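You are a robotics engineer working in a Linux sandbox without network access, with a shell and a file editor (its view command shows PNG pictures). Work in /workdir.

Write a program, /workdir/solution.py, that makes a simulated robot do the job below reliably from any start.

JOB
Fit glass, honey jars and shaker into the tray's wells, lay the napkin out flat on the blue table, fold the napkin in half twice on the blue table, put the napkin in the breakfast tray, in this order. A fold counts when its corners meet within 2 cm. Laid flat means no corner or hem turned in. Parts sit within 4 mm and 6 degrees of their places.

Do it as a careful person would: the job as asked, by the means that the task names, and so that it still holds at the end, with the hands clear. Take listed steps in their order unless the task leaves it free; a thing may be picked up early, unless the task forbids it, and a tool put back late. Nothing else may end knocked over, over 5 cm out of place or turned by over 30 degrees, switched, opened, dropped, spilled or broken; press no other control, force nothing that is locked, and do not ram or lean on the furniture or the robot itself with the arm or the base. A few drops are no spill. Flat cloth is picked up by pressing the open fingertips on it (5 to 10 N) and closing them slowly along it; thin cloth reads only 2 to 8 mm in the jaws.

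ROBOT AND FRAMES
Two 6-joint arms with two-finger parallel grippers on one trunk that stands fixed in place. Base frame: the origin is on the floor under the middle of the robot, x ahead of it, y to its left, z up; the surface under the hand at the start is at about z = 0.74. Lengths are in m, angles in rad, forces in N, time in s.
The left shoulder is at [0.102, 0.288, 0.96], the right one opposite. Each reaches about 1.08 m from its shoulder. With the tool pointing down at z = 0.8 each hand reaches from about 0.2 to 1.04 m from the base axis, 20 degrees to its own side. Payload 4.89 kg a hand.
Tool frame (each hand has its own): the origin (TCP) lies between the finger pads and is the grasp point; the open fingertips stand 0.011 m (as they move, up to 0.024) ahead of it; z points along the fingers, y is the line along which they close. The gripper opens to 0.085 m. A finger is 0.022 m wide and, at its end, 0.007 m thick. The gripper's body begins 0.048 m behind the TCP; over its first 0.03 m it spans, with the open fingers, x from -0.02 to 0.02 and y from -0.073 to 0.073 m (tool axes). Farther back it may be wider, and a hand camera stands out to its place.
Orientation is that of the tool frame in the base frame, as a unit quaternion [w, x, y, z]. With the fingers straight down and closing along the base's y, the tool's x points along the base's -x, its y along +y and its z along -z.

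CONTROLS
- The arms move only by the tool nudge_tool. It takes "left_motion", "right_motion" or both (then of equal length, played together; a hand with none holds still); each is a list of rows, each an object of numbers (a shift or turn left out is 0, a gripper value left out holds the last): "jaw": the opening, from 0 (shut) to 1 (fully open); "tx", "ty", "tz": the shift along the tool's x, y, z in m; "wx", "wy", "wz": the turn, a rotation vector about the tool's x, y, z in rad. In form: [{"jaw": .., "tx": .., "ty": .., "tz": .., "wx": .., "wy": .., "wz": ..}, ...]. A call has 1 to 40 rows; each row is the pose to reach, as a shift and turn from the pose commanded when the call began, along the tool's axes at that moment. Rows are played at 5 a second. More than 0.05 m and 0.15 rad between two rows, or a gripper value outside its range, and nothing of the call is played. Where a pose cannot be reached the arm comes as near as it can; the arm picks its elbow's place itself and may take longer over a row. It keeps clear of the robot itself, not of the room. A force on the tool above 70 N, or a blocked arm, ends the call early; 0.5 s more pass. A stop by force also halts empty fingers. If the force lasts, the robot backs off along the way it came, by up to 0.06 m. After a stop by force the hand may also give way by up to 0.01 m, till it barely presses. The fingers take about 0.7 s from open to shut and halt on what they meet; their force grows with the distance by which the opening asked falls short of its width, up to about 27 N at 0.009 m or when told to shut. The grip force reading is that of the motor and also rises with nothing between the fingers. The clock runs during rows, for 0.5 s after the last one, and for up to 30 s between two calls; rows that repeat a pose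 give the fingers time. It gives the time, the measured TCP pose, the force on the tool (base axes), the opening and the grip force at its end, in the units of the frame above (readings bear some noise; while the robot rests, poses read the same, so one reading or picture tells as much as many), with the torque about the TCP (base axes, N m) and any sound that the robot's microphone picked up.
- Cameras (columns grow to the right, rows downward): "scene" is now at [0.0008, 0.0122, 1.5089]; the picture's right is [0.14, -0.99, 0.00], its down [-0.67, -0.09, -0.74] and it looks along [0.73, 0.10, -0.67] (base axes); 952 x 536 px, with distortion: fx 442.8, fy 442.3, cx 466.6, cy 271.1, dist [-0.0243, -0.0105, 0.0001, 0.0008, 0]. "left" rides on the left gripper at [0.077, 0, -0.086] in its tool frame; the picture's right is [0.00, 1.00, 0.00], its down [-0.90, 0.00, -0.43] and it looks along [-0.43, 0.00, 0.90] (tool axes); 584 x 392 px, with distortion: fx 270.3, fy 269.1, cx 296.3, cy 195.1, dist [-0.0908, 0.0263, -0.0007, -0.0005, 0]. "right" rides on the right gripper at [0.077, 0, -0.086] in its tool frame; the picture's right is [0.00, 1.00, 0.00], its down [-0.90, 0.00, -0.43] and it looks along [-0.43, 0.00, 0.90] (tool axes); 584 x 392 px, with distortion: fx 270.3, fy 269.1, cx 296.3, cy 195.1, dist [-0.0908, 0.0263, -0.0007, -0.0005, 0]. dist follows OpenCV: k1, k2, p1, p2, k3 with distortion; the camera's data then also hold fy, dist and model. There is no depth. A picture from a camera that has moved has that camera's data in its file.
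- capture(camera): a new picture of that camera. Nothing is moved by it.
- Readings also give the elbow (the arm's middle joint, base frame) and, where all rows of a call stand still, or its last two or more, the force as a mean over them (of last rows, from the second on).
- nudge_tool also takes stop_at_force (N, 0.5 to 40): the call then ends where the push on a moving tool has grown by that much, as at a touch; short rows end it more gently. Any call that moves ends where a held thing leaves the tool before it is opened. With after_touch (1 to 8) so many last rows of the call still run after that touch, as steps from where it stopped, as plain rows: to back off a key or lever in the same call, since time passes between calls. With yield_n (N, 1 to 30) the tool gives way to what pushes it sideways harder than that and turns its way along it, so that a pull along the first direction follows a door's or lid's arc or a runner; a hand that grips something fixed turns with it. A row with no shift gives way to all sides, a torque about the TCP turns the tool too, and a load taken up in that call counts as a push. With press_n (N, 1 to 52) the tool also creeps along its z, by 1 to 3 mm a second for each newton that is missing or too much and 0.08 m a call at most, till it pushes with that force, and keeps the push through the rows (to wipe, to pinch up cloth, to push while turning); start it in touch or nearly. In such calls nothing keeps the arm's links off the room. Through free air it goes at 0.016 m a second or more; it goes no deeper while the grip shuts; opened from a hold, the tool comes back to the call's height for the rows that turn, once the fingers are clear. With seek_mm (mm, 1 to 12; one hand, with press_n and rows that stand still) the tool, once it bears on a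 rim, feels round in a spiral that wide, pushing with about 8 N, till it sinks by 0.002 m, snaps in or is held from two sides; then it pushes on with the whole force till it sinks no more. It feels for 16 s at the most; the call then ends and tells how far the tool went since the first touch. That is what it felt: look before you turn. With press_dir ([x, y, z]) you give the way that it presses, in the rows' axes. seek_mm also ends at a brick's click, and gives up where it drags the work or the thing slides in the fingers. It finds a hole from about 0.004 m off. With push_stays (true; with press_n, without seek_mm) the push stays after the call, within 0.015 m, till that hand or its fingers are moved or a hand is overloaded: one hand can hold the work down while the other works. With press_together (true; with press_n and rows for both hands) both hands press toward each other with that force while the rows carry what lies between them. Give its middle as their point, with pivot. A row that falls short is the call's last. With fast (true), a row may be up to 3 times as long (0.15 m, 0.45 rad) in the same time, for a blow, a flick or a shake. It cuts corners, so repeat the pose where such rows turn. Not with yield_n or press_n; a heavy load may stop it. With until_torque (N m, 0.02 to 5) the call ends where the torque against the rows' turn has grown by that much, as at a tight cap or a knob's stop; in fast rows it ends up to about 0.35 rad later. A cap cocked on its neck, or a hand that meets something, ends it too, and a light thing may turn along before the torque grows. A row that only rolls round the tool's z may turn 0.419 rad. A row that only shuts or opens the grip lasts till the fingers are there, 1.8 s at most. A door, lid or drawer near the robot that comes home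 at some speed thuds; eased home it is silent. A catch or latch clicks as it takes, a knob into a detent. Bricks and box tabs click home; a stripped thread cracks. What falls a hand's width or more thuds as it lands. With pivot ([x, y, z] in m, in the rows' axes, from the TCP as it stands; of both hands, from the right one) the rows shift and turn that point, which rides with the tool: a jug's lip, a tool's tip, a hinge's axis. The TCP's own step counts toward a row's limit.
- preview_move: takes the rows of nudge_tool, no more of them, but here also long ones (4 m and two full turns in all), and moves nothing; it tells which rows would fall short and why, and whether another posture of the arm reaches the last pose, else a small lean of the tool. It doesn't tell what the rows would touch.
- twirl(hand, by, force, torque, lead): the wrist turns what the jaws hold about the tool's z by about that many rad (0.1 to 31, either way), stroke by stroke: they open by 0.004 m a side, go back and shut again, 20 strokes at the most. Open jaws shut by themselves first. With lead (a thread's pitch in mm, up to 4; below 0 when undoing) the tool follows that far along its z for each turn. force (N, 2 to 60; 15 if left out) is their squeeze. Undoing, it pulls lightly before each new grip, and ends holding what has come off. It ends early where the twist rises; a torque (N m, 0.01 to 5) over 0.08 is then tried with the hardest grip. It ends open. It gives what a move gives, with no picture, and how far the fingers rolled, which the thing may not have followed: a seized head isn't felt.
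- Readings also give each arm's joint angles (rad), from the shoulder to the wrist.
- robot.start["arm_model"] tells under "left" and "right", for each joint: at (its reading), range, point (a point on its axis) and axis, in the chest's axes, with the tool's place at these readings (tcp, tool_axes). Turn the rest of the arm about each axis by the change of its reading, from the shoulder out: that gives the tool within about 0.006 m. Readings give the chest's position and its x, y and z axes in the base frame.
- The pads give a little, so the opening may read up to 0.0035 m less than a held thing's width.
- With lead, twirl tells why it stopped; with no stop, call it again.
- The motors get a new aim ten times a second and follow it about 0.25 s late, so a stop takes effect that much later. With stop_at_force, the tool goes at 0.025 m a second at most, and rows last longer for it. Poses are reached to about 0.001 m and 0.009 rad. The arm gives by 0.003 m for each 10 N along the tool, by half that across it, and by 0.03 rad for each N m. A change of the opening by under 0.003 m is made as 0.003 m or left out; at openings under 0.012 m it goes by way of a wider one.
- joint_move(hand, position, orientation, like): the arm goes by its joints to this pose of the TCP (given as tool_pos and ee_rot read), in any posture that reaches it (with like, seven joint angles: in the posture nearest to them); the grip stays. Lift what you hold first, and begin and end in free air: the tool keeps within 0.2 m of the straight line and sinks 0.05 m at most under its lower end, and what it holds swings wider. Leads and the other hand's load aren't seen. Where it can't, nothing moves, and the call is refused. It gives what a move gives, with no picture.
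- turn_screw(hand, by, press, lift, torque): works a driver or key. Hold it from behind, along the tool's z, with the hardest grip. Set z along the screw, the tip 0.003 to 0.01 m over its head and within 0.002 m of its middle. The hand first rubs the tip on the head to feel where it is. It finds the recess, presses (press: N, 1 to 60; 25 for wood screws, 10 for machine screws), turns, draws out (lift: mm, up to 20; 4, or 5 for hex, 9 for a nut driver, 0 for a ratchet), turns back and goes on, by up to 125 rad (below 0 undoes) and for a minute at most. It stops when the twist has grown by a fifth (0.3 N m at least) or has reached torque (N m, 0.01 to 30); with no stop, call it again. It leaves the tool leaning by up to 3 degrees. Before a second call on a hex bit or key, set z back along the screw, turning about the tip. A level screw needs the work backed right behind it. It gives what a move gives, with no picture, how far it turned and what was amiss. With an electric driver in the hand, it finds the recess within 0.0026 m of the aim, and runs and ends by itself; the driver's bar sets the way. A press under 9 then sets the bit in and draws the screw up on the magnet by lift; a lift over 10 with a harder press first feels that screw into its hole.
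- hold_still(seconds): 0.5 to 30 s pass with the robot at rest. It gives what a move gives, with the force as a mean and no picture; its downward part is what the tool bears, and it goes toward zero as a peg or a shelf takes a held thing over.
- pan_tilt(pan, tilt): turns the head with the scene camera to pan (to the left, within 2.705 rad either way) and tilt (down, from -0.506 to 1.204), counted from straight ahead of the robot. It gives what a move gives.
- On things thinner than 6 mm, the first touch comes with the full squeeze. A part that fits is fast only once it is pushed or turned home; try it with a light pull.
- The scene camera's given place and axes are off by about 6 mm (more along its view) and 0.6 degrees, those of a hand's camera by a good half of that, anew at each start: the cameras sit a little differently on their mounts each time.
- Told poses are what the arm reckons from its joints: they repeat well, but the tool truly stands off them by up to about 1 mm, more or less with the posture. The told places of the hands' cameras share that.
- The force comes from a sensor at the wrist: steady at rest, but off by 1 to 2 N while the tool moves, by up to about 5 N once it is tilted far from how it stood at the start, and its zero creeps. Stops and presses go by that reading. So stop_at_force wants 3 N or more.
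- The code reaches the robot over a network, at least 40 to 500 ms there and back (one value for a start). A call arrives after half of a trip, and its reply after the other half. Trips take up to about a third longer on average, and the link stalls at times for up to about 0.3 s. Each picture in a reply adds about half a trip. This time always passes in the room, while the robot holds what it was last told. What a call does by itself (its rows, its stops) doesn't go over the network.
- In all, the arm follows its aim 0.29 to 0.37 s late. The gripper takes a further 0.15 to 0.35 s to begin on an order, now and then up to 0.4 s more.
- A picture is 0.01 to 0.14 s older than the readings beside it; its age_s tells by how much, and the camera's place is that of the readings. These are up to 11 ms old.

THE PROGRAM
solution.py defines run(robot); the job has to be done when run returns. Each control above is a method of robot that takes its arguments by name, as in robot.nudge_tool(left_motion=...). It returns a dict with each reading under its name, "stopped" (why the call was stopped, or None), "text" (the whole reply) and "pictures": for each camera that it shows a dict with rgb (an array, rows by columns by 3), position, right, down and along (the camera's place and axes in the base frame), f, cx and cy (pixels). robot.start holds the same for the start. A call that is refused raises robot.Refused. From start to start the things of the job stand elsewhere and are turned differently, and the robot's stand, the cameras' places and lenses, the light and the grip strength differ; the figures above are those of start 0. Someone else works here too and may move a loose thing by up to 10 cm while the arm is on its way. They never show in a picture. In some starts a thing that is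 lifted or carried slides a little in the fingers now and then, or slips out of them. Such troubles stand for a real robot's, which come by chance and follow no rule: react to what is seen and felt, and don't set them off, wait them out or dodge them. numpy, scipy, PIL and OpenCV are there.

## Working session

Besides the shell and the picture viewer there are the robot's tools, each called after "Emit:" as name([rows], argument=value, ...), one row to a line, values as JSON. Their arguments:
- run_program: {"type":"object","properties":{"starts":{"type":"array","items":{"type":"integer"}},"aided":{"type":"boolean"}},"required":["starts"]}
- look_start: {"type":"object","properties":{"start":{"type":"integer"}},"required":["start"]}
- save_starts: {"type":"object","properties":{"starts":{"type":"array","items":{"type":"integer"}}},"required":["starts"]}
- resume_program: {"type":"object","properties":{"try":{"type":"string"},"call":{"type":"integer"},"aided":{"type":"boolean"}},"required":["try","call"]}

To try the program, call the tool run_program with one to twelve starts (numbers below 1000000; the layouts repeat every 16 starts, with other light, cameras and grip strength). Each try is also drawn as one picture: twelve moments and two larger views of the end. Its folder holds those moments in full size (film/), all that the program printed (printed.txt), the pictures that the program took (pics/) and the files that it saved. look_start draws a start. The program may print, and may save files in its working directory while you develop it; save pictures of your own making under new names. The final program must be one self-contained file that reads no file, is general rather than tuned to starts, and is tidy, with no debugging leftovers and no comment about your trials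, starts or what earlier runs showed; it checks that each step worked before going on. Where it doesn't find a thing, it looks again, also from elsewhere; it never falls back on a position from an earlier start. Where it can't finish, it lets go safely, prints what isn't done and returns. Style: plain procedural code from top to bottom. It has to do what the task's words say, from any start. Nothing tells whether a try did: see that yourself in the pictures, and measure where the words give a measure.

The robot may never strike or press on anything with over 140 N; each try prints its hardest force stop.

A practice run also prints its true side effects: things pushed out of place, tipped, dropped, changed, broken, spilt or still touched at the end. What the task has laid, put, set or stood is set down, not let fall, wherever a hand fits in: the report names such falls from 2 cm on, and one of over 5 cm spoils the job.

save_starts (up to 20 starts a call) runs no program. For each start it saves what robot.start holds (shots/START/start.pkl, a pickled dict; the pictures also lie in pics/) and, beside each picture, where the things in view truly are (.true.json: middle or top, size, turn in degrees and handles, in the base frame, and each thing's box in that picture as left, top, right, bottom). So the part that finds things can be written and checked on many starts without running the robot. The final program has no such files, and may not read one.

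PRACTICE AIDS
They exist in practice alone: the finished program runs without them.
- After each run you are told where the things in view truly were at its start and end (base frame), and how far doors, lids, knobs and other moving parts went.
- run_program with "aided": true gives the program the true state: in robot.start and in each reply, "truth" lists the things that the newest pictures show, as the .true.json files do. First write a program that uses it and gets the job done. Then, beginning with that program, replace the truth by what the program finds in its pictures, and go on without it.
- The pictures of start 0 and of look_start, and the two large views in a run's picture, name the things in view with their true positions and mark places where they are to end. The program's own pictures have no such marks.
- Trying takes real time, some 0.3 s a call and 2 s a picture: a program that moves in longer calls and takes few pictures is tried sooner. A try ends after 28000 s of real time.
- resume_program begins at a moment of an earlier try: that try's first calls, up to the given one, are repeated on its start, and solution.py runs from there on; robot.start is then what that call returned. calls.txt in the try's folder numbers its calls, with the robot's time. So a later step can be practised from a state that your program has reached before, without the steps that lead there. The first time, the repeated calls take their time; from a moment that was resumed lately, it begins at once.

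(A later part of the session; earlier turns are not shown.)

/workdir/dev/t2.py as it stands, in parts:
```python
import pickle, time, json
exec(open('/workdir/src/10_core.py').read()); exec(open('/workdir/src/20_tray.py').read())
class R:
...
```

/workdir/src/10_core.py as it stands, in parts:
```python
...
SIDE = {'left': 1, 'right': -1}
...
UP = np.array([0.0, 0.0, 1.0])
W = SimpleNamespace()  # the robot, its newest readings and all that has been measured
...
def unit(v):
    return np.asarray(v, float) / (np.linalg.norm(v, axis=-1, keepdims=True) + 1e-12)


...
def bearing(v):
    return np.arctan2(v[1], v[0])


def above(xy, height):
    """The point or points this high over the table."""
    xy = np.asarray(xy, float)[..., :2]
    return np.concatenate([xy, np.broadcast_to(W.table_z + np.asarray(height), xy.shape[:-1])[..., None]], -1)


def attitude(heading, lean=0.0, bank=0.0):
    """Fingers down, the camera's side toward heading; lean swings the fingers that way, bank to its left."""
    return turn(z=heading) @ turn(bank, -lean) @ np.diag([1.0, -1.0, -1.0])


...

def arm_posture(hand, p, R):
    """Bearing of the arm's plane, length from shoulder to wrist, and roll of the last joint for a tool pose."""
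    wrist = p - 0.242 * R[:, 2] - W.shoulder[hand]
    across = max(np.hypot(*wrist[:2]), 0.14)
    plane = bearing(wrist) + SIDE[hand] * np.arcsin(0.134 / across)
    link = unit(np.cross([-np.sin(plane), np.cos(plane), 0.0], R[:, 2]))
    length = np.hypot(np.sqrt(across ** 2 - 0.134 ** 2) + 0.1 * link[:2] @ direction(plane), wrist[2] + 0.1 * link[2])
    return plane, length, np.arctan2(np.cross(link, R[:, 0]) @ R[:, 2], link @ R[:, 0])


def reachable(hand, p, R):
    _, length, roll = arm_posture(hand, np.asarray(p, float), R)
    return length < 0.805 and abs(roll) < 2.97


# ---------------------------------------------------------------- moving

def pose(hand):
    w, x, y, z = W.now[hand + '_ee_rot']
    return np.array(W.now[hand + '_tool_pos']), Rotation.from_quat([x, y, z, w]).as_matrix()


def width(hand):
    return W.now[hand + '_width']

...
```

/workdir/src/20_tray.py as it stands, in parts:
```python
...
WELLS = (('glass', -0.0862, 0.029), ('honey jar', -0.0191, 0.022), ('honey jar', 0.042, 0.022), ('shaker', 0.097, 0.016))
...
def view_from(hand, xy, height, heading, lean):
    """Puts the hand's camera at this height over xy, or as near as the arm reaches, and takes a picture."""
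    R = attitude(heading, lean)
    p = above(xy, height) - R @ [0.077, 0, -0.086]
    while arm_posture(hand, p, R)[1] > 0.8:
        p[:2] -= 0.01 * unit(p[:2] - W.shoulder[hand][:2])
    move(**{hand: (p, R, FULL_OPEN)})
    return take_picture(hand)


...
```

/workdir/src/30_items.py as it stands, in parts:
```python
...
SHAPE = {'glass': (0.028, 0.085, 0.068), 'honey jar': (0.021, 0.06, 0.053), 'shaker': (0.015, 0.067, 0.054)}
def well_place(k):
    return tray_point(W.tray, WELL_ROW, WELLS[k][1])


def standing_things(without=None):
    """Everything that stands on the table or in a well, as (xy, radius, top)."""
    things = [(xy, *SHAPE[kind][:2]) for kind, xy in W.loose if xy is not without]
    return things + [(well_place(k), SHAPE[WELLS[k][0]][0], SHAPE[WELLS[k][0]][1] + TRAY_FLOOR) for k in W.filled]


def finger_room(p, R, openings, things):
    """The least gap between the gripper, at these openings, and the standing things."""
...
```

Emit:
run_program(starts=[0,1,2,3], aided=true)

```text
start 0: the program ran to its end; ended at 102 s after 83 calls; force stops 0; side effects: none; picture: runs/014_start0/film.png
truly, at the start (base frame, m): breakfast tray middle [0.878, 0.423, 0.755], turned -180.0 degrees; juice glass middle [0.939, 0.218, 0.783], turned -108.0 degrees; honey jar middle [0.807, 0.239, 0.77], turned -107.0 degrees; honey jar middle [0.906, 0.116, 0.77], turned -121.0 degrees; salt shaker middle [0.81, 0.12, 0.773], turned -73.0 degrees; napkin middle [0.823, -0.12, 0.759], its own corners [[0.855, -0.084, 0.74], [0.915, -0.179, 0.743], [0.846, -0.227, 0.741], [0.706, -0.003, 0.742]], 25% lying open; blue table top [0.89, 0.1, 0.74], turned 0.0 degrees; breakfast tray top [0.84, 0.423, 0.746], turned -180.0 degrees;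 back right burner knob middle [0.522, 0.836, 0.869], turned to 0.0 degrees (shut 0.0, open 180.0)
truly, at the end (base frame, m): breakfast tray middle [0.878, 0.423, 0.755], turned -180.0 degrees; juice glass middle [0.999, 0.337, 0.789], turned -109.0 degrees; honey jar middle [0.999, 0.404, 0.776], turned -152.0 degrees; honey jar middle [0.999, 0.466, 0.776], turned -161.0 degrees; salt shaker middle [0.998, 0.521, 0.779], turned -108.0 degrees; napkin middle [0.823, -0.12, 0.759], its own corners [[0.855, -0.084, 0.74], [0.915, -0.179, 0.743], [0.846, -0.227, 0.741], [0.706, -0.003, 0.742]], 25% lying open; blue table top [0.89, 0.1, 0.74], turned 0.0 degrees; breakfast tray top [0.84, 0.423, 0.746], turned -180.0 degrees; burner grate middle [0.917, 0.877, 0.965], turned 0.0 degrees
truly, parts that move: back right burner knob turns from 0 (shut) to 180 (open) degrees: 0 at the start, 0 to 0 on the way, 0 at the end
08
tray again None [('glass', array([0.999, 0.337]), 0.746, 0), ('honey jar', array([0.999, 0.405]), 0.786, 0), ('honey jar', array([0.906, 0.116]), 0.74, 0), ('shaker', array([0.81, 0.12]), 0.74, 0)]
tray again [-0.0001  0.      0.0008] tool err [-0.0001  0.0003 -0.0002]
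stopped in row 11 (left hand): the force on the tool changed by as much as was asked; the commanded pose now lies on the row's line, as far along as the tool got foot 0.006300075473116062 [-0.5, -0.3, 0.2]
[('glass', array([0.999, 0.337]), 0.746, 0), ('honey jar', array([0.999, 0.404]), 0.746, 0), ('honey jar', array([0.906, 0.116]), 0.74, 0), ('shaker', array([0.81, 0.12]), 0.74, 0)] [0.99842183 0.40343396] clock 60.4
loose [('honey jar', array([0.906, 0.116])), ('shaker', array([0.81, 0.12]))]
honey jar plan [ 0.008  0.45  -0.4   -1.1  ]
None None
width 0.0411 27.2 [0.0004     0.0007     0.00082678]
via [0.906 0.356] 0.084
None 0.0411
tray again [-0.0003  0.0002 -0.0011] [('glass', array([0.999, 0.337]), 0.746, 0), ('honey jar', array([0.999, 0.404]), 0.746, 0), ('honey jar', array([0.998, 0.466]), 0.821, 0), ('shaker', array([0.81, 0.12]), 0.74, 0)]
tray again None tool err [ 0.0007 -0.0001  0.    ]
stopped in row 10 (left hand): the force on the tool changed by as much as was asked; the commanded pose now lies on the row's line, as far along as the tool got foot 0.006001508427588398 [-0.5, 0.0, 0.9]
[('glass', array([0.999, 0.337]), 0.746, 0), ('honey jar', array([0.999, 0.404]), 0.746, 0), ('honey jar', array([0.999, 0.466]), 0.746, 0), ('shaker', array([0.81, 0.12]), 0.74, 0)] [0.9981207  0.46460429] clock 81.3
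loose [('shaker', array([0.81, 0.12]))]
shaker plan [-0.    0.45 -0.4  -1.  ]
None None
width 0.0297 26.8 [ 0.0004     -0.0002      0.00032678]
via [0.90405749 0.31980214] 0.084
None 0.0297
tray again [-0.0002 -0.0001  0.001 ] [('glass', array([0.999, 0.337]), 0.746, 0), ('honey jar', array([0.999, 0.404]), 0.746, 0), ('honey jar', array([0.999, 0.466]), 0.746, 0), ('shaker', array([1.  , 0.52]), 0.82, 1)]
tray again None tool err [-0.0003 -0.0001 -0.0001]
stopped in row 11 (left hand): the force on the tool changed by as much as was asked; the commanded pose now lies on the row's line, as far along as the tool got foot 0.006500880097063622 [-0.5, 0.4, 1.0]
[('glass', array([0.999, 0.337]), 0.746, 0), ('honey jar', array([0.999, 0.404]), 0.746, 0), ('honey jar', array([0.999, 0.466]), 0.746, 0), ('shaker', array([0.998, 0.521]), 0.746, 0)] [0.99785651 0.51967185] clock 101.5

start 1: the program ran to its end; ended at 98 s after 84 calls; force stops 0; side effects: none; picture: runs/014_start1/film.png
truly, at the start (base frame, m): breakfast tray middle [0.824, 0.42, 0.755], turned -180.0 degrees; juice glass middle [0.888, 0.234, 0.783], turned -92.0 degrees; honey jar middle [0.807, 0.241, 0.77], turned -82.0 degrees; honey jar middle [0.872, 0.114, 0.77], turned -109.0 degrees; salt shaker middle [0.797, 0.173, 0.773], turned -79.0 degrees; napkin middle [0.823, -0.12, 0.759], its own corners [[0.855, -0.084, 0.74], [0.915, -0.179, 0.743], [0.846, -0.227, 0.741], [0.706, -0.003, 0.742]], 25% lying open; blue table top [0.89, 0.1, 0.74], turned 0.0 degrees; breakfast tray top [0.786, 0.42, 0.746], turned -180.0 degrees
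truly, at the end (base frame, m): breakfast tray middle [0.824, 0.42, 0.755], turned -180.0 degrees; juice glass middle [0.943, 0.334, 0.789], turned -94.0 degrees; honey jar middle [0.944, 0.403, 0.776], turned -105.0 degrees; honey jar middle [0.943, 0.464, 0.776], turned -149.0 degrees; salt shaker middle [0.943, 0.519, 0.779], turned -137.0 degrees; napkin middle [0.823, -0.12, 0.759], its own corners [[0.855, -0.084, 0.74], [0.915, -0.179, 0.743], [0.846, -0.227, 0.741], [0.706, -0.003, 0.742]], 25% lying open; blue table top [0.89, 0.1, 0.74], turned 0.0 degrees; breakfast tray top [0.786, 0.42, 0.746], turned -180.0 degrees; burner grate middle [0.917, 0.877, 0.965], turned 0.0 degrees
ss', array([0.943, 0.334]), 0.746, 0), ('honey jar', array([0.944, 0.401]), 0.787, 0), ('honey jar', array([0.872, 0.114]), 0.74, 0), ('shaker', array([0.797, 0.173]), 0.74, 0)]
tray again [ 0.0003  0.0001 -0.0013] tool err [-0.0001  0.0003  0.0004]
stopped in row 11 (left hand): the force on the tool changed by as much as was asked; the commanded pose now lies on the row's line, as far along as the tool got foot 0.006199432790617743 [-0.2, 0.7, 0.5]
[('glass', array([0.943, 0.334]), 0.746, 0), ('honey jar', array([0.944, 0.403]), 0.746, 0), ('honey jar', array([0.872, 0.114]), 0.74, 0), ('shaker', array([0.797, 0.173]), 0.74, 0)] [0.94361923 0.40219053] clock 56.9
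loose [('honey jar', array([0.872, 0.114])), ('shaker', array([0.797, 0.173]))]
honey jar plan [ 0.008  0.45  -0.4   -1.1  ]
None None
width 0.0408 24.9 [0.0006     0.0005     0.00017981]
via [0.842 0.324] 0.084
None 0.0408
tray again [-0.0001  0.0005 -0.0036] [('glass', array([0.943, 0.334]), 0.746, 0), ('honey jar', array([0.944, 0.403]), 0.746, 0), ('honey jar', array([0.943, 0.463]), 0.823, 1), ('shaker', array([0.797, 0.173]), 0.74, 0)]
tray again None tool err [0.0002 0.0006 0.    ]
stopped in row 11 (left hand): the force on the tool changed by as much as was asked; the commanded pose now lies on the row's line, as far along as the tool got foot 0.006002513897104156 [0.1, 0.5, 0.4]
[('glass', array([0.943, 0.334]), 0.746, 0), ('honey jar', array([0.944, 0.403]), 0.746, 0), ('honey jar', array([0.943, 0.464]), 0.746, 0), ('shaker', array([0.797, 0.173]), 0.74, 0)] [0.94335182 0.46334633] clock 77.3
loose [('shaker', array([0.797, 0.173]))]
shaker plan [ 0.008  0.45  -0.4   -1.4  ]
None None
width 0.0293 25.0 [ 1.00000000e-04  8.00000000e-04 -1.02019023e-03]
via [0.8701402  0.34567314] 0.084
None 0.0293
tray again [-0.0003 -0.      0.0011] [('glass', array([0.943, 0.334]), 0.746, 0), ('honey jar', array([0.944, 0.403]), 0.746, 0), ('honey jar', array([0.943, 0.464]), 0.746, 0), ('shaker', array([0.943, 0.518]), 0.825, 1)]
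tray again None tool err [-0.0004  0.     -0.0003]
stopped in row 11 (left hand): the force on the tool changed by as much as was asked; the commanded pose now lies on the row's line, as far along as the tool got foot 0.0062041434942621265 [0.8, 0.2, 0.7]
[('glass', array([0.943, 0.334]), 0.746, 0), ('honey jar', array([0.944, 0.403]), 0.746, 0), ('honey jar', array([0.943, 0.464]), 0.746, 0), ('shaker', array([0.943, 0.519]), 0.746, 0)] [0.94285246 0.51843804] clock 97.5

start 2: the program ran to its end; ended at 105 s after 84 calls; force stops 0; side effects: none; picture: runs/014_start2/film.png
truly, at the start (base frame, m): breakfast tray middle [0.929, 0.425, 0.755], turned -178.0 degrees; juice glass middle [0.927, 0.227, 0.783], turned -107.0 degrees; honey jar middle [0.836, 0.25, 0.77], turned -87.0 degrees; honey jar middle [0.882, 0.143, 0.77], turned -139.0 degrees; salt shaker middle [0.767, 0.15, 0.773], turned -91.0 degrees; napkin middle [0.823, -0.12, 0.759], its own corners [[0.855, -0.084, 0.74], [0.915, -0.179, 0.743], [0.846, -0.227, 0.741], [0.706, -0.003, 0.742]], 25% lying open; blue table top [0.89, 0.1, 0.74], turned 0.0 degrees; breakfast tray top [0.891, 0.424, 0.746], turned -178.0 degrees
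truly, at the end (base frame, m): breakfast tray middle [0.929, 0.424, 0.755], turned -178.0 degrees; juice glass middle [1.052, 0.342, 0.789], turned -107.0 degrees; honey jar middle [1.049, 0.408, 0.776], turned -121.0 degrees; honey jar middle [1.04, 0.479, 0.779], turned -150.0 degrees; salt shaker middle [1.045, 0.525, 0.779], turned -118.0 degrees; napkin middle [0.823, -0.12, 0.759], its own corners [[0.855, -0.084, 0.74], [0.915, -0.179, 0.743], [0.846, -0.227, 0.741], [0.706, -0.003, 0.742]], 25% lying open; blue table top [0.89, 0.1, 0.74], turned 0.0 degrees; breakfast tray top [0.891, 0.423, 0.746], turned -178.0 degrees; burner cap middle [0.918, 0.878, 0.954], turned 0.0 degrees; burner grate middle [0.917, 0.877, 0.965], turned 0.0 degrees
', array([1.052, 0.343]), 0.746, 0), ('honey jar', array([1.05, 0.41]), 0.786, 1), ('honey jar', array([0.882, 0.143]), 0.74, 0), ('shaker', array([0.767, 0.15 ]), 0.74, 0)]
tray again None tool err [ 0.      0.0002 -0.0008]
stopped in row 11 (left hand): the force on the tool changed by as much as was asked; the commanded pose now lies on the row's line, as far along as the tool got foot 0.006303354737005273 [-2.6, -0.3, -0.7]
[('glass', array([1.052, 0.343]), 0.746, 0), ('honey jar', array([1.049, 0.41 ]), 0.746, 0), ('honey jar', array([0.882, 0.143]), 0.74, 0), ('shaker', array([0.767, 0.15 ]), 0.74, 0)] [1.04958448 0.41023178] clock 63.5
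loose [('honey jar', array([0.882, 0.143])), ('shaker', array([0.767, 0.15 ]))]
honey jar plan [-0.003  0.75  -0.4   -0.9  ]
None None
width 0.041 26.1 [-4.00000000e-04  6.00000000e-04 -9.32636778e-05]
via [0.942 0.323] 0.084
None 0.041
tray again [-0.0004  0.0018 -0.0036] [('glass', array([1.052, 0.343]), 0.746, 0), ('honey jar', array([1.049, 0.41 ]), 0.746, 0), ('honey jar', array([1.047, 0.472]), 0.823, 1), ('shaker', array([0.767, 0.15 ]), 0.74, 0)]
tray again [-0.     -0.0002  0.004 ] tool err [-0.0002 -0.0025  0.0221]
stopped in row 11 (left hand): the arm was blocked (forearm on something outside); the commanded pose is now the measured one foot 0.04011491870568795 [-1.7, 0.4, -2.6]
[('glass', array([1.052, 0.343]), 0.746, 0), ('honey jar', array([1.049, 0.41 ]), 0.746, 0), ('honey jar', array([1.042, 0.482]), 0.742, 58), ('shaker', array([0.767, 0.15 ]), 0.74, 0)] [1.04761439 0.47265888] clock 84.4
loose [('honey jar', array([1.042, 0.482])), ('shaker', array([0.767, 0.15 ]))]
shaker plan [-0.013  0.55  -0.4   -0.6  ]
None None
width 0.03 25.8 [ 0.0003      0.0001     -0.00049326]
via [0.90661506 0.33882073] 0.084
None 0.03
tray again [ 0.0003 -0.0014  0.0011] [('glass', array([1.052, 0.343]), 0.746, 0), ('honey jar', array([1.049, 0.41 ]), 0.746, 0), ('honey jar', array([1.042, 0.482]), 0.742, 58), ('shaker', array([1.047, 0.528]), 0.822, 0)]
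tray again None tool err [0.0004 0.001  0.0021]
stopped in row 4 (left hand): the force on the tool changed by as much as was asked; the commanded pose now lies on the row's line, as far along as the tool got foot 0.029400045776407646 [-3.3, 2.7, 0.4]
[('glass', array([1.052, 0.342]), 0.746, 0), ('honey jar', array([1.049, 0.408]), 0.746, 0), ('honey jar', array([1.04 , 0.479]), 0.74, 58), ('shaker', array([1.045, 0.525]), 0.746, 0)] [1.04641788 0.52640572] clock 105.1

start 3: the program ran to its end; ended at 105 s after 85 calls; force stops 0; side effects: none; picture: runs/014_start3/film.png
truly, at the start (base frame, m): breakfast tray middle [0.87, 0.425, 0.755], turned 179.0 degrees; juice glass middle [0.891, 0.237, 0.783], turned -89.0 degrees; honey jar middle [0.82, 0.222, 0.77], turned -90.0 degrees; honey jar middle [0.905, 0.093, 0.77], turned -81.0 degrees; salt shaker middle [0.785, 0.137, 0.773], turned -116.0 degrees; napkin middle [0.823, -0.12, 0.759], its own corners [[0.855, -0.084, 0.74], [0.915, -0.179, 0.743], [0.846, -0.227, 0.741], [0.706, -0.003, 0.742]], 25% lying open; blue table top [0.89, 0.1, 0.74], turned 0.0 degrees; breakfast tray top [0.832, 0.425, 0.746], turned 179.0 degrees
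truly, at the end (base frame, m): breakfast tray middle [0.87, 0.425, 0.755], turned 179.0 degrees; juice glass middle [0.987, 0.336, 0.789], turned -93.0 degrees; honey jar middle [0.99, 0.405, 0.776], turned -135.0 degrees; honey jar middle [0.99, 0.466, 0.776], turned -121.0 degrees; salt shaker middle [0.992, 0.52, 0.779], turned -150.0 degrees; napkin middle [0.823, -0.12, 0.759], its own corners [[0.855, -0.084, 0.74], [0.915, -0.179, 0.743], [0.846, -0.227, 0.741], [0.706, -0.003, 0.742]], 25% lying open; blue table top [0.89, 0.1, 0.74], turned 0.0 degrees; breakfast tray top [0.832, 0.425, 0.746], turned 179.0 degrees; burner grate middle [0.917, 0.877, 0.965], turned 0.0 degrees
0.987, 0.336]), 0.746, 0), ('honey jar', array([0.988, 0.403]), 0.786, 1), ('honey jar', array([0.905, 0.093]), 0.74, 0), ('shaker', array([0.785, 0.137]), 0.74, 0)]
tray again [ 0.0001 -0.0001 -0.0029] tool err [0.0001 0.     0.0001]
stopped in row 11 (left hand): the force on the tool changed by as much as was asked; the commanded pose now lies on the row's line, as far along as the tool got foot 0.006004111265045742 [0.6, 0.0, 1.3]
[('glass', array([0.987, 0.336]), 0.746, 0), ('honey jar', array([0.99 , 0.405]), 0.746, 0), ('honey jar', array([0.905, 0.093]), 0.74, 0), ('shaker', array([0.785, 0.137]), 0.74, 0)] [0.99005388 0.40446562] clock 59.7
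loose [('honey jar', array([0.905, 0.093])), ('shaker', array([0.785, 0.137]))]
honey jar plan [ 0.008  0.45  -0.4   -1.1  ]
None None
width 0.0405 27.8 [ 1.00000000e-04 -5.00000000e-04  5.84121819e-04]
via [0.875 0.333] 0.084
None 0.0405
tray again [-0.0002  0.     -0.0009] [('glass', array([0.987, 0.336]), 0.746, 0), ('honey jar', array([0.99 , 0.405]), 0.746, 0), ('honey jar', array([0.99 , 0.466]), 0.822, 1), ('shaker', array([0.785, 0.137]), 0.74, 0)]
tray again None tool err [-0.0004 -0.0002 -0.0005]
stopped in row 11 (left hand): the force on the tool changed by as much as was asked; the commanded pose now lies on the row's line, as far along as the tool got foot 0.0058013902430625874 [0.8, 0.1, 1.6]
[('glass', array([0.987, 0.336]), 0.746, 0), ('honey jar', array([0.99 , 0.405]), 0.746, 0), ('honey jar', array([0.99 , 0.466]), 0.746, 0), ('shaker', array([0.785, 0.137]), 0.74, 0)] [0.99112133 0.46546504] clock 81.9
loose [('shaker', array([0.785, 0.137]))]
shaker plan [-0.001  0.45  -0.4   -1.   ]
None None
width 0.03 28.1 [ 1.00000000e-04 -3.00000000e-04 -5.15878181e-04]
via [0.8886602  0.32872599] 0.084
None 0.03
tray again [-0.0002  0.0001 -0.0014] [('glass', array([0.987, 0.336]), 0.746, 0), ('honey jar', array([0.99 , 0.405]), 0.746, 0), ('honey jar', array([0.99 , 0.466]), 0.746, 0), ('shaker', array([0.991, 0.521]), 0.827, 0)]
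tray again None tool err [-0.0007 -0.0009  0.0002]
stopped in row 11 (left hand): the force on the tool changed by as much as was asked; the commanded pose now lies on the row's line, as far along as the tool got foot 0.005702187270902215 [1.0, -0.1, 1.1]
[('glass', array([0.987, 0.336]), 0.746, 0), ('honey jar', array([0.99 , 0.405]), 0.746, 0), ('honey jar', array([0.99 , 0.466]), 0.746, 0), ('shaker', array([0.992, 0.52 ]), 0.746, 0)] [0.99223207 0.52040147] clock 104.4
```

```bash
cd /workdir; ls runs | tail -4; cat runs/014*/printed.txt | cut -c1-400
```

```text
014_start0
014_start1
014_start2
014_start3
gain {'right': array([0.8686261, 1.0179111, 1.1134628], dtype=float32), 'scene': array([0.9343545, 1.0004485, 1.0651971], dtype=float32), 'left': array([0.95028627, 1.0108691 , 1.0388446 ], dtype=float32)} table [ 0.575 -0.375  1.165  0.57 ] mount [-0.0002  0.0026  0.0045  0.      0.      0.    ] [-0.0061  0.0027 -0.01    0.      0.      0.    ]
mount [-0.0007  0.0026  0.0082  0.0007  0.0051  0.0002] tray [0.8784 0.4224 0.0012] [0.878, 0.423, 0.755] -180.0 z 0.7363 clock 21.1
loose [('glass', array([0.939, 0.218])), ('honey jar', array([0.807, 0.239])), ('honey jar', array([0.906, 0.116])), ('shaker', array([0.81, 0.12]))]
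glass plan [ 0.009  0.45  -0.4   -0.4  ]
None None
width 0.0567 26.5 [-3.00000000e-04 -3.00000000e-04  2.67823634e-05]
via [0.9687519 0.277167 ] 0.048
None 0.0567
tray again None [('glass', array([0.999, 0.338]), 0.787, 0), ('honey jar', array([0.807, 0.239]), 0.74, 0), ('honey jar', array([0.906, 0.116]), 0.74, 0), ('shaker', array([0.81, 0.12]), 0.74, 0)]
tray again None tool err [ 0.     -0.0003  0.0002]
stopped in row 11 (left hand): the force on the tool changed by as much as was asked; the commanded pose now lies on the row's line, as far along as the tool got foot 0.0060011765556095 [-0.1, 1.1, 1.4]
[('glass', array([0.999, 0.337]), 0.746, 0), ('honey jar', array([0.807, 0.239]), 0.74, 0), ('honey jar', array([0.906, 0.116]), 0.74, 0), ('shaker', array([0.81, 0.12]), 0.74, 0)] [0.99850379 0.33633401] clock 40.0
loose [('honey jar', array([0.807, 0.239])), ('honey jar', array([0.906, 0.116])), ('shaker', array([0.81, 0.12]))]
honey jar plan [ 0.008  0.45  -0.4   -1.2  ]
None None
width 0.0408 27.0 [-1.00000000e-04 -1.00000000e-04  4.26782363e-04]
via [0.987 0.419] 0.048
None 0.0408
tray again None [('glass', array([0.999, 0.337]), 0.746, 0), ('honey jar', array([0.999, 0.405]), 0.786, 0), ('honey jar', array([0.906, 0.116]), 0.74, 0), ('shaker', array([0.81, 0.12]), 0.74, 0)]
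tray again [-0.0001  0.      0.0008] tool err [-0.0001  0.0003 -0.0002]
stopped in row 11 (left hand): the force on the tool changed by as much as was asked; the commanded pose now lies on the row's line, as far along as the tool got foot 0.006300075473116062 [-0.5, -0.3, 0.2]
[('glass', array([0.999, 0.337]), 0.746, 0), ('honey jar', array([0.999, 0.404]), 0.746, 0), ('honey jar', array([0.906, 0.116]), 0.74, 0), ('shaker', array([0.81, 0.12]), 0.74, 0)] [0.99842183 0.40343396] clock 60.4
loose [('honey jar', array([0.906, 0.116])), ('shaker', array([0.81, 0.12]))]
honey jar plan [ 0.008  0.45  -0.4   -1.1  ]
None None
width 0.0411 27.2 [0.0004     0.0007     0.00082678]
via [0.906 0.356] 0.084
None 0.0411
tray again [-0.0003  0.0002 -0.0011] [('glass', array([0.999, 0.337]), 0.746, 0), ('honey jar', array([0.999, 0.404]), 0.746, 0), ('honey jar', array([0.998, 0.466]), 0.821, 0), ('shaker', array([0.81, 0.12]), 0.74, 0)]
tray again None tool err [ 0.0007 -0.0001  0.    ]
stopped in row 10 (left hand): the force on the tool changed by as much as was asked; the commanded pose now lies on the row's line, as far along as the tool got foot 0.006001508427588398 [-0.5, 0.0, 0.9]
[('glass', array([0.999, 0.337]), 0.746, 0), ('honey jar', array([0.999, 0.404]), 0.746, 0), ('honey jar', array([0.999, 0.466]), 0.746, 0), ('shaker', array([0.81, 0.12]), 0.74, 0)] [0.9981207  0.46460429] clock 81.3
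loose [('shaker', array([0.81, 0.12]))]
shaker plan [-0.    0.45 -0.4  -1.  ]
None None
width 0.0297 26.8 [ 0.0004     -0.0002      0.00032678]
via [0.90405749 0.31980214] 0.084
None 0.0297
tray again [-0.0002 -0.0001  0.001 ] [('glass', array([0.999, 0.337]), 0.746, 0), ('honey jar', array([0.999, 0.404]), 0.746, 0), ('honey jar', array([0.999, 0.466]), 0.746, 0), ('shaker', array([1.  , 0.52]), 0.82, 1)]
tray again None tool err [-0.0003 -0.0001 -0.0001]
stopped in row 11 (left hand): the force on the tool changed by as much as was asked; the commanded pose now lies on the row's line, as far along as the tool got foot 0.006500880097063622 [-0.5, 0.4, 1.0]
[('glass', array([0.999, 0.337]), 0.746, 0), ('honey jar', array([0.999, 0.404]), 0.746, 0), ('honey jar', array([0.999, 0.466]), 0.746, 0), ('shaker', array([0.998, 0.521]), 0.746, 0)] [0.99785651 0.51967185] clock 101.5
gain {'right': array([0.8360867, 1.0301174, 1.133796 ], dtype=float32), 'scene': array([0.83240825, 1.0113417 , 1.1562501 ], dtype=float32), 'left': array([0.85696524, 1.0317613 , 1.1112734 ], dtype=float32)} table [ 0.585 -0.37   1.19   0.58 ] mount [-0.0021 -0.0017  0.      0.      0.      0.    ] [ 0.0025  0.0029 -0.0026  0.      0.      0.    ]
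mount [ 0.0001 -0.002   0.0018  0.0002 -0.0005  0.009 ] tray [0.8238 0.4205 0.0015] [0.824, 0.42, 0.755] -180.0 z 0.7373 clock 20.9
loose [('glass', array([0.888, 0.234])), ('honey jar', array([0.807, 0.241])), ('honey jar', array([0.872, 0.114])), ('shaker', array([0.797, 0.173]))]
glass plan [ 0.009  0.45  -0.4   -0.4  ]
None None
width 0.0569 24.2 [-2.00000000e-04  1.00000000e-04  2.79809775e-04]
via [0.91596593 0.28426496] 0.048
None 0.0569
tray again None [('glass', array([0.943, 0.335]), 0.787, 1), ('honey jar', array([0.807, 0.241]), 0.74, 0), ('honey jar', array([0.872, 0.114]), 0.74, 0), ('shaker', array([0.797, 0.173]), 0.74, 0)]
tray again None tool err [-0.     -0.0007  0.0005]
stopped in row 11 (left hand): the force on the tool changed by as much as was asked; the commanded pose now lies on the row's line, as far along as the tool got foot 0.0063006035637726 [-0.3, -0.4, 0.5]
[('glass', array([0.943, 0.334]), 0.746, 0), ('honey jar', array([0.807, 0.241]), 0.74, 0), ('honey jar', array([0.872, 0.114]), 0.74, 0), ('shaker', array([0.797, 0.173]), 0.74, 0)] [0.94393187 0.33452992] clock 39.7
loose [('honey jar', array([0.807, 0.241])), ('honey jar', array([0.872, 0.114])), ('shaker', array([0.797, 0.173]))]
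honey jar plan [ 0.008  0.45  -0.8   -1.2  ]
None None
width 0.0404 25.4 [0.         0.0003     0.00027981]
via [0.867 0.391] 0.048
None 0.0404
tray again [-0.0003  0.0001  0.0034] [('glass', array([0.943, 0.334]), 0.746, 0), ('honey jar', array([0.944, 0.401]), 0.787, 0), ('honey jar', array([0.872, 0.114]), 0.74, 0), ('shaker', array([0.797, 0.173]), 0.74, 0)]
tray again [ 0.0003  0.0001 -0.0013] tool err [-0.0001  0.0003  0.0004]
stopped in row 11 (left hand): the force on the tool changed by as much as was asked; the commanded pose now lies on the row's line, as far along as the tool got foot 0.006199432790617743 [-0.2, 0.7, 0.5]
[('glass', array([0.943, 0.334]), 0.746, 0), ('honey jar', array([0.944, 0.403]), 0.746, 0), ('honey jar', array([0.872, 0.114]), 0.74, 0), ('shaker', array([0.797, 0.173]), 0.74, 0)] [0.94361923 0.40219053] clock 56.9
loose [('honey jar', array([0.872, 0.114])), ('shaker', array([0.797, 0.173]))]
honey jar plan [ 0.008  0.45  -0.4   -1.1  ]
None None
width 0.0408 24.9 [0.0006     0.0005     0.00017981]
via [0.842 0.324] 0.084
None 0.0408
tray again [-0.0001  0.0005 -0.0036] [('glass', array([0.943, 0.334]), 0.746, 0), ('honey jar', array([0.944, 0.403]), 0.746, 0), ('honey jar', array([0.943, 0.463]), 0.823, 1), ('shaker', array([0.797, 0.173]), 0.74, 0)]
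tray again None tool err [0.0002 0.0006 0.    ]
stopped in row 11 (left hand): the force on the tool changed by as much as was asked; the commanded pose now lies on the row's line, as far along as the tool got foot 0.006002513897104156 [0.1, 0.5, 0.4]
[('glass', array([0.943, 0.334]), 0.746, 0), ('honey jar', array([0.944, 0.403]), 0.746, 0), ('honey jar', array([0.943, 0.464]), 0.746, 0), ('shaker', array([0.797, 0.173]), 0.74, 0)] [0.94335182 0.46334633] clock 77.3
loose [('shaker', array([0.797, 0.173]))]
shaker plan [ 0.008  0.45  -0.4   -1.4  ]
None None
width 0.0293 25.0 [ 1.00000000e-04  8.00000000e-04 -1.02019023e-03]
via [0.8701402  0.34567314] 0.084
None 0.0293
tray again [-0.0003 -0.      0.0011] [('glass', array([0.943, 0.334]), 0.746, 0), ('honey jar', array([0.944, 0.403]), 0.746, 0), ('honey jar', array([0.943, 0.464]), 0.746, 0), ('shaker', array([0.943, 0.518]), 0.825, 1)]
tray again None tool err [-0.0004  0.     -0.0003]
stopped in row 11 (left hand): the force on the tool changed by as much as was asked; the commanded pose now lies on the row's line, as far along as the tool got foot 0.0062041434942621265 [0.8, 0.2, 0.7]
[('glass', array([0.943, 0.334]), 0.746, 0), ('honey jar', array([0.944, 0.403]), 0.746, 0), ('honey jar', array([0.943, 0.464]), 0.746, 0), ('shaker', array([0.943, 0.519]), 0.746, 0)] [0.94285246 0.51843804] clock 97.5
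gain {'right': array([0.8985427, 1.0236378, 1.0778196], dtype=float32), 'scene': array([0.9266681, 1.020084 , 1.0532478], dtype=float32), 'left': array([0.9425519, 1.0298724, 1.0275756], dtype=float32)} table [ 0.585 -0.37   1.18   0.57 ] mount [-0.0028 -0.0003 -0.0076  0.      0.      0.    ] [ 0.0007 -0.0014 -0.0074  0.      0.      0.    ]
mount [-0.002  -0.0001 -0.009   0.0028 -0.0027  0.0001] tray [0.9291 0.4259 0.0287] [0.929, 0.425, 0.755] -178.0 z 0.7411 clock 21.1
loose [('glass', array([0.927, 0.227])), ('honey jar', array([0.836, 0.25 ])), ('honey jar', array([0.882, 0.143])), ('shaker', array([0.767, 0.15 ]))]
glass plan [ 0.009  0.45  -0.4   -0.4  ]
None None
width 0.0569 26.1 [-0.0004      0.         -0.00039326]
via [0.98925607 0.28507974] 0.048
None 0.0569
tray again None [('glass', array([1.052, 0.343]), 0.789, 0), ('honey jar', array([0.836, 0.25 ]), 0.74, 0), ('honey jar', array([0.882, 0.143]), 0.74, 0), ('shaker', array([0.767, 0.15 ]), 0.74, 0)]
tray again None tool err [0.0001 0.0004 0.0002]
stopped in row 11 (left hand): the force on the tool changed by as much as was asked; the commanded pose now lies on the row's line, as far along as the tool got foot 0.006202219634512618 [-1.3, -0.5, 0.2]
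[('glass', array([1.052, 0.343]), 0.746, 0), ('honey jar', array([0.836, 0.25 ]), 0.74, 0), ('honey jar', array([0.882, 0.143]), 0.74, 0), ('shaker', array([0.767, 0.15 ]), 0.74, 0)] [1.05151214 0.34315948] clock 42.6
loose [('honey jar', array([0.836, 0.25 ])), ('honey jar', array([0.882, 0.143])), ('shaker', array([0.767, 0.15 ]))]
honey jar plan [-0.002  0.75  -0.4   -1.   ]
None None
width 0.0406 25.4 [-0.0002      0.0002      0.00010674]
via [0.986 0.4  ] 0.048
None 0.0406
tray again None [('glass', array([1.052, 0.343]), 0.746, 0), ('honey jar', array([1.05, 0.41]), 0.786, 1), ('honey jar', array([0.882, 0.143]), 0.74, 0), ('shaker', array([0.767, 0.15 ]), 0.74, 0)]
tray again None tool err [ 0.      0.0002 -0.0008]
stopped in row 11 (left hand): the force on the tool changed by as much as was asked; the commanded pose now lies on the row's line, as far along as the tool got foot 0.006303354737005273 [-2.6, -0.3, -0.7]
[('glass', array([1.052, 0.343]), 0.746, 0), ('honey jar', array([1.049, 0.41 ]), 0.746, 0), ('honey jar', array([0.882, 0.143]), 0.74, 0), ('shaker', array([0.767, 0.15 ]), 0.74, 0)] [1.04958448 0.41023178] clock 63.5
loose [('honey jar', array([0.882, 0.143])), ('shaker', array([0.767, 0.15 ]))]
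honey jar plan [-0.003  0.75  -0.4   -0.9  ]
None None
width 0.041 26.1 [-4.00000000e-04  6.00000000e-04 -9.32636778e-05]
via [0.942 0.323] 0.084
None 0.041
tray again [-0.0004  0.0018 -0.0036] [('glass', array([1.052, 0.343]), 0.746, 0), ('honey jar', array([1.049, 0.41 ]), 0.746, 0), ('honey jar', array([1.047, 0.472]), 0.823, 1), ('shaker', array([0.767, 0.15 ]), 0.74, 0)]
tray again [-0.     -0.0002  0.004 ] tool err [-0.0002 -0.0025  0.0221]
stopped in row 11 (left hand): the arm was blocked (forearm on something outside); the commanded pose is now the measured one foot 0.04011491870568795 [-1.7, 0.4, -2.6]
[('glass', array([1.052, 0.343]), 0.746, 0), ('honey jar', array([1.049, 0.41 ]), 0.746, 0), ('honey jar', array([1.042, 0.482]), 0.742, 58), ('shaker', array([0.767, 0.15 ]), 0.74, 0)] [1.04761439 0.47265888] clock 84.4
loose [('honey jar', array([1.042, 0.482])), ('shaker', array([0.767, 0.15 ]))]
shaker plan [-0.013  0.55  -0.4   -0.6  ]
None None
width 0.03 25.8 [ 0.0003      0.0001     -0.00049326]
via [0.90661506 0.33882073] 0.084
None 0.03
tray again [ 0.0003 -0.0014  0.0011] [('glass', array([1.052, 0.343]), 0.746, 0), ('honey jar', array([1.049, 0.41 ]), 0.746, 0), ('honey jar', array([1.042, 0.482]), 0.742, 58), ('shaker', array([1.047, 0.528]), 0.822, 0)]
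tray again None tool err [0.0004 0.001  0.0021]
stopped in row 4 (left hand): the force on the tool changed by as much as was asked; the commanded pose now lies on the row's line, as far along as the tool got foot 0.029400045776407646 [-3.3, 2.7, 0.4]
[('glass', array([1.052, 0.342]), 0.746, 0), ('honey jar', array([1.049, 0.408]), 0.746, 0), ('honey jar', array([1.04 , 0.479]), 0.74, 58), ('shaker', array([1.045, 0.525]), 0.746, 0)] [1.04641788 0.52640572] clock 105.1
gain {'right': array([0.89052016, 1.0221916 , 1.0872881 ], dtype=float32), 'scene': array([0.8796219, 1.0123748, 1.1080034], dtype=float32), 'left': array([0.9238464, 1.021455 , 1.0546986], dtype=float32)} table [ 0.585 -0.39   1.19   0.57 ] mount [-0.0005 -0.003  -0.0015  0.      0.      0.    ] [-0.0023 -0.0001  0.0006  0.      0.      0.    ]
mount [ 0.0002 -0.0023 -0.0115  0.0014  0.0023  0.0059] tray [ 0.8682  0.4249 -0.0229] [0.87, 0.425, 0.755] 179.0 z 0.7499 clock 18.9
loose [('glass', array([0.891, 0.237])), ('honey jar', array([0.82 , 0.222])), ('honey jar', array([0.905, 0.093])), ('shaker', array([0.785, 0.137]))]
glass plan [ 0.009  0.45  -0.4   -0.4  ]
None None
width 0.0572 27.9 [ 0.00000000e+00 -2.00000000e-04 -1.58781812e-05]
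via [0.93857813 0.28647592] 0.048
None 0.0572
tray again None [('glass', array([0.987, 0.337]), 0.787, 1), ('honey jar', array([0.82 , 0.222]), 0.74, 0), ('honey jar', array([0.905, 0.093]), 0.74, 0), ('shaker', array([0.785, 0.137]), 0.74, 0)]
tray again None tool err [ 0.0004  0.0001 -0.0001]
stopped in row 10 (left hand): the force on the tool changed by as much as was asked; the commanded pose now lies on the row's line, as far along as the tool got foot 0.0063001812676001245 [-0.1, -0.7, 1.4]
[('glass', array([0.987, 0.336]), 0.746, 0), ('honey jar', array([0.82 , 0.222]), 0.74, 0), ('honey jar', array([0.905, 0.093]), 0.74, 0), ('shaker', array([0.785, 0.137]), 0.74, 0)] [0.98615626 0.33595184] clock 39.0
loose [('honey jar', array([0.82 , 0.222])), ('honey jar', array([0.905, 0.093])), ('shaker', array([0.785, 0.137]))]
honey jar plan [ 0.008  0.45  -0.4   -1.2  ]
None None
width 0.0405 28.2 [2.00000000e-04 6.00000000e-04 8.41218188e-05]
via [0.94  0.402] 0.048
None 0.0405
tray again [0.0023 0.0012 0.002 ] [('glass', array([0.987, 0.336]), 0.746, 0), ('honey jar', array([0.988, 0.403]), 0.786, 1), ('honey jar', array([0.905, 0.093]), 0.74, 0), ('shaker', array([0.785, 0.137]), 0.74, 0)]
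tray again [ 0.0001 -0.0001 -0.0029] tool err [0.0001 0.     0.0001]
stopped in row 11 (left hand): the force on the tool changed by as much as was asked; the commanded pose now lies on the row's line, as far along as the tool got foot 0.006004111265045742 [0.6, 0.0, 1.3]
[('glass', array([0.987, 0.336]), 0.746, 0), ('honey jar', array([0.99 , 0.405]), 0.746, 0), ('honey jar', array([0.905, 0.093]), 0.74, 0), ('shaker', array([0.785, 0.137]), 0.74, 0)] [0.99005388 0.40446562] clock 59.7
loose [('honey jar', array([0.905, 0.093])), ('shaker', array([0.785, 0.137]))]
honey jar plan [ 0.008  0.45  -0.4   -1.1  ]
None None
width 0.0405 27.8 [ 1.00000000e-04 -5.00000000e-04  5.84121819e-04]
via [0.875 0.333] 0.084
None 0.0405
tray again [-0.0002  0.     -0.0009] [('glass', array([0.987, 0.336]), 0.746, 0), ('honey jar', array([0.99 , 0.405]), 0.746, 0), ('honey jar', array([0.99 , 0.466]), 0.822, 1), ('shaker', array([0.785, 0.137]), 0.74, 0)]
tray again None tool err [-0.0004 -0.0002 -0.0005]
stopped in row 11 (left hand): the force on the tool changed by as much as was asked; the commanded pose now lies on the row's line, as far along as the tool got foot 0.0058013902430625874 [0.8, 0.1, 1.6]
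[('glass', array([0.987, 0.336]), 0.746, 0), ('honey jar', array([0.99 , 0.405]), 0.746, 0), ('honey jar', array([0.99 , 0.466]), 0.746, 0), ('shaker', array([0.785, 0.137]), 0.74, 0)] [0.99112133 0.46546504] clock 81.9
loose [('shaker', array([0.785, 0.137]))]
shaker plan [-0.001  0.45  -0.4   -1.   ]
None None
width 0.03 28.1 [ 1.00000000e-04 -3.00000000e-04 -5.15878181e-04]
via [0.8886602  0.32872599] 0.084
None 0.03
tray again [-0.0002  0.0001 -0.0014] [('glass', array([0.987, 0.336]), 0.746, 0), ('honey jar', array([0.99 , 0.405]), 0.746, 0), ('honey jar', array([0.99 , 0.466]), 0.746, 0), ('shaker', array([0.991, 0.521]), 0.827, 0)]
tray again None tool err [-0.0007 -0.0009  0.0002]
stopped in row 11 (left hand): the force on the tool changed by as much as was asked; the commanded pose now lies on the row's line, as far along as the tool got foot 0.005702187270902215 [1.0, -0.1, 1.1]
[('glass', array([0.987, 0.336]), 0.746, 0), ('honey jar', array([0.99 , 0.405]), 0.746, 0), ('honey jar', array([0.99 , 0.466]), 0.746, 0), ('shaker', array([0.992, 0.52 ]), 0.746, 0)] [0.99223207 0.52040147] clock 104.4
```

```bash
cd /workdir; python3 - <<'E'
s=open('src/10_core.py').read()
a=s.index('def arm_posture'); b=s.index('# ---------------------------------------------------------------- moving')
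s=s[:a]+'''def arm_posture(hand, p, R):
    """For a tool pose: bearing of the arm's plane, the forearm's far end, and the roll of the last joint."""
    wrist = p - 0.242 * R[:, 2] - W.shoulder[hand]
    across = max(np.hypot(*wrist[:2]), 0.14)
    plane = bearing(wrist) + SIDE[hand] * np.arcsin(0.134 / across)
    sideways = np.array([-np.sin(plane), np.cos(plane), 0.0])
    link = unit(np.cross(sideways, R[:, 2]))
    forearm_end = W.shoulder[hand] + wrist + 0.1 * link + SIDE[hand] * 0.134 * sideways
    return plane, forearm_end, np.arctan2(np.cross(link, R[:, 0]) @ R[:, 2], link @ R[:, 0])


def stretch(hand, p, R):
    """How near the arm is to its full length: 1 is the limit."""
    return np.linalg.norm(arm_posture(hand, np.asarray(p, float), R)[1] - W.shoulder[hand]) / 0.805


def reachable(hand, p, R):
    """Whether the arm gets there with its forearm high, or else no more than a little beyond the table's side."""
    _, forearm_end, roll = arm_posture(hand, np.asarray(p, float), R)
    beside = max(forearm_end[1] - W.table[1, 1], W.table[0, 1] - 0.2 - forearm_end[1])
    return stretch(hand, p, R) < 1 and abs(roll) < 2.97 and (beside < 0.06 or forearm_end[2] > W.table_z + 0.33)


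'''+s[b:]
open('src/10_core.py','w').write(s)
s=open('src/20_tray.py').read()
s=s.replace("while arm_posture(hand, p, R)[1] > 0.8:","while stretch(hand, p, R) > 0.99:")
open('src/20_tray.py','w').write(s)
E
cat > dev/t3.py <<'E'
import glob
for f in sorted(glob.glob('/workdir/src/[123]*.py')): exec(open(f).read())
W.table_z=.74; W.table=np.array([[.6,-.37],[1.17,.57]]); W.shoulder={'left':np.array([.06,.42,.96])}; W.loose=[]
for tx in (0.85,0.93):
  W.tray=np.array([tx,0.43,0.0])
  for name,order in (('named',[0,1,2,3]),('rev',[3,2,1,0]),('glass,shaker',[0,3,1,2])):
    W.filled=[]
    for k in order:
        r,_,h=SHAPE[WELLS[k][0]]; p=above(well_place(k),h+0.006); out=[]
        for lean in (0.3,0.45,0.6,0.75):
            o=[(round(min(20,1000*finger_room(p,attitude(a,lean),[2*r+0.008],standing_things()))),round(float(a),1)) for a in np.arange(-2,2,0.1) if reachable('left',p,attitude(a,lean)) and reachable('left',p+0.05*UP,attitude(a,lean))]
            out.append((max([x for x in o if x[1]<0.2],default=None),max([x for x in o if x[1]>=0.2],default=None)))
        print(tx,name,k,out); W.filled.append(k)
E
python3 dev/t3.py
```

```text
0.85 named 0 [((20, -0.2), (20, 1.3)), ((20, -0.2), (20, 1.3)), ((20, -0.2), (20, 1.3)), ((20, -0.2), (20, 1.3))]
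0.85 named 1 [((20, -1.3), (8, 1.4)), ((20, -1.4), (3, 1.4)), ((8, -1.0), (-4, 1.4)), ((2, -0.8), (-9, 1.4))]
0.85 named 2 [((11, -0.9), (20, 1.5)), ((1, 0.0), (18, 1.5)), ((1, 0.0), (13, 1.5)), ((1, 0.0), (8, 1.5))]
0.85 named 3 [((1, 0.0), (12, 1.5)), ((1, 0.0), (11, 1.5)), ((0, 0.0), (10, 1.5)), (None, (8, 1.5))]
0.85 rev 3 [((20, 0.0), (20, 1.5)), ((20, 0.0), (20, 1.5)), ((20, 0.0), (20, 1.5)), (None, (20, 1.5))]
0.85 rev 2 [((2, -0.7), (20, 1.5)), ((1, 0.0), (20, 1.5)), ((0, 0.0), (20, 1.5)), ((1, 0.0), (20, 1.5))]
0.85 rev 1 [((16, -1.4), (20, 1.4)), ((14, -1.4), (20, 1.4)), ((1, -0.1), (20, 1.4)), ((-3, -0.1), (19, 1.4))]
0.85 rev 0 [((20, -1.0), (20, 1.3)), ((20, -1.0), (20, 1.3)), ((20, -1.4), (20, 1.3)), ((20, -1.5), (20, 1.3))]
0.85 glass,shaker 0 [((20, -0.2), (20, 1.3)), ((20, -0.2), (20, 1.3)), ((20, -0.2), (20, 1.3)), ((20, -0.2), (20, 1.3))]
0.85 glass,shaker 3 [((20, 0.0), (20, 1.5)), ((20, 0.0), (20, 1.5)), ((20, 0.0), (20, 1.5)), (None, (20, 1.5))]
0.85 glass,shaker 1 [((20, -1.3), (8, 1.4)), ((20, -1.4), (3, 1.4)), ((8, -1.0), (-4, 1.4)), ((2, -0.8), (-9, 1.4))]
0.85 glass,shaker 2 [((2, -0.7), (20, 1.5)), ((1, 0.0), (18, 1.5)), ((0, 0.0), (13, 1.5)), ((1, 0.0), (8, 1.5))]
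0.93 named 0 [(None, None), ((20, -0.2), (20, 0.4)), ((20, -0.2), (20, 0.7)), ((20, -0.2), (20, 0.8))]
0.93 named 1 [(None, None), ((2, -0.6), (-16, 0.5)), ((3, -0.8), (-12, 0.8)), ((0, -0.6), (-16, 0.9))]
0.93 named 2 [(None, None), ((1, 0.0), (4, 0.6)), ((1, 0.0), (0, 0.8)), ((1, -0.1), (-3, 0.9))]
0.93 named 3 [(None, None), (None, (1, 0.5)), (None, (0, 0.8)), (None, (-4, 0.9))]
0.93 rev 3 [(None, None), (None, (20, 0.5)), (None, (20, 0.8)), (None, (20, 0.9))]
0.93 rev 2 [(None, None), ((1, 0.0), (3, 0.6)), ((0, 0.0), (4, 0.8)), ((-3, -0.1), (6, 0.9))]
0.93 rev 1 [(None, None), ((4, -0.6), (1, 0.5)), ((1, -0.1), (4, 0.8)), ((-3, -0.1), (5, 0.9))]
0.93 rev 0 [(None, None), ((9, -0.6), (3, 0.4)), ((18, -0.9), (6, 0.7)), ((13, -0.8), (8, 0.8))]
0.93 glass,shaker 0 [(None, None), ((20, -0.2), (20, 0.4)), ((20, -0.2), (20, 0.7)), ((20, -0.2), (20, 0.8))]
0.93 glass,shaker 3 [(None, None), (None, (20, 0.5)), (None, (20, 0.8)), (None, (20, 0.9))]
0.93 glass,shaker 1 [(None, None), ((2, -0.6), (-16, 0.5)), ((3, -0.8), (-12, 0.8)), ((0, -0.6), (-16, 0.9))]
0.93 glass,shaker 2 [(None, None), ((1, 0.0), (3, 0.6)), ((0, 0.0), (0, 0.8)), ((-3, -0.1), (-3, 0.9))]
```

```bash
cd /workdir; cat > dev/logs.py <<'E'
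import pickle, glob, sys, numpy as np, cv2
def load(run): return pickle.load(open(glob.glob(f'/workdir/runs/{run}')[0]+'/log.pkl','rb'))
def mont(ims, cols, scale=1.0, name='a'):
    ims=[cv2.resize(i,None,fx=scale,fy=scale,interpolation=cv2.INTER_AREA if scale<1 else cv2.INTER_CUBIC) for i in ims]
    h=max(i.shape[0] for i in ims); w=max(i.shape[1] for i in ims)
    ims=[np.pad(i,((0,h-i.shape[0]),(0,w-i.shape[1]),(0,0))) for i in ims]
    ims+= [np.zeros_like(ims[0])]*(-len(ims)%cols)
    cv2.imwrite(f'/workdir/v/{name}.png',np.vstack([np.hstack(ims[k:k+cols]) for k in range(0,len(ims),cols)])[:,:,::-1])
def label(im,t):
    im=np.ascontiguousarray(im); cv2.putText(im,t,(4,22),0,0.7,(255,60,60),2); return im
E
python3 - <<'E'
import sys; sys.path.insert(0,'/workdir/dev')
from logs import *
L=load('014_start1')
mont([label(e['pic']['rgb'].copy(),e['tag']) for e in L if e['tag']],6,0.55)
E
```

```text
(no output)
```

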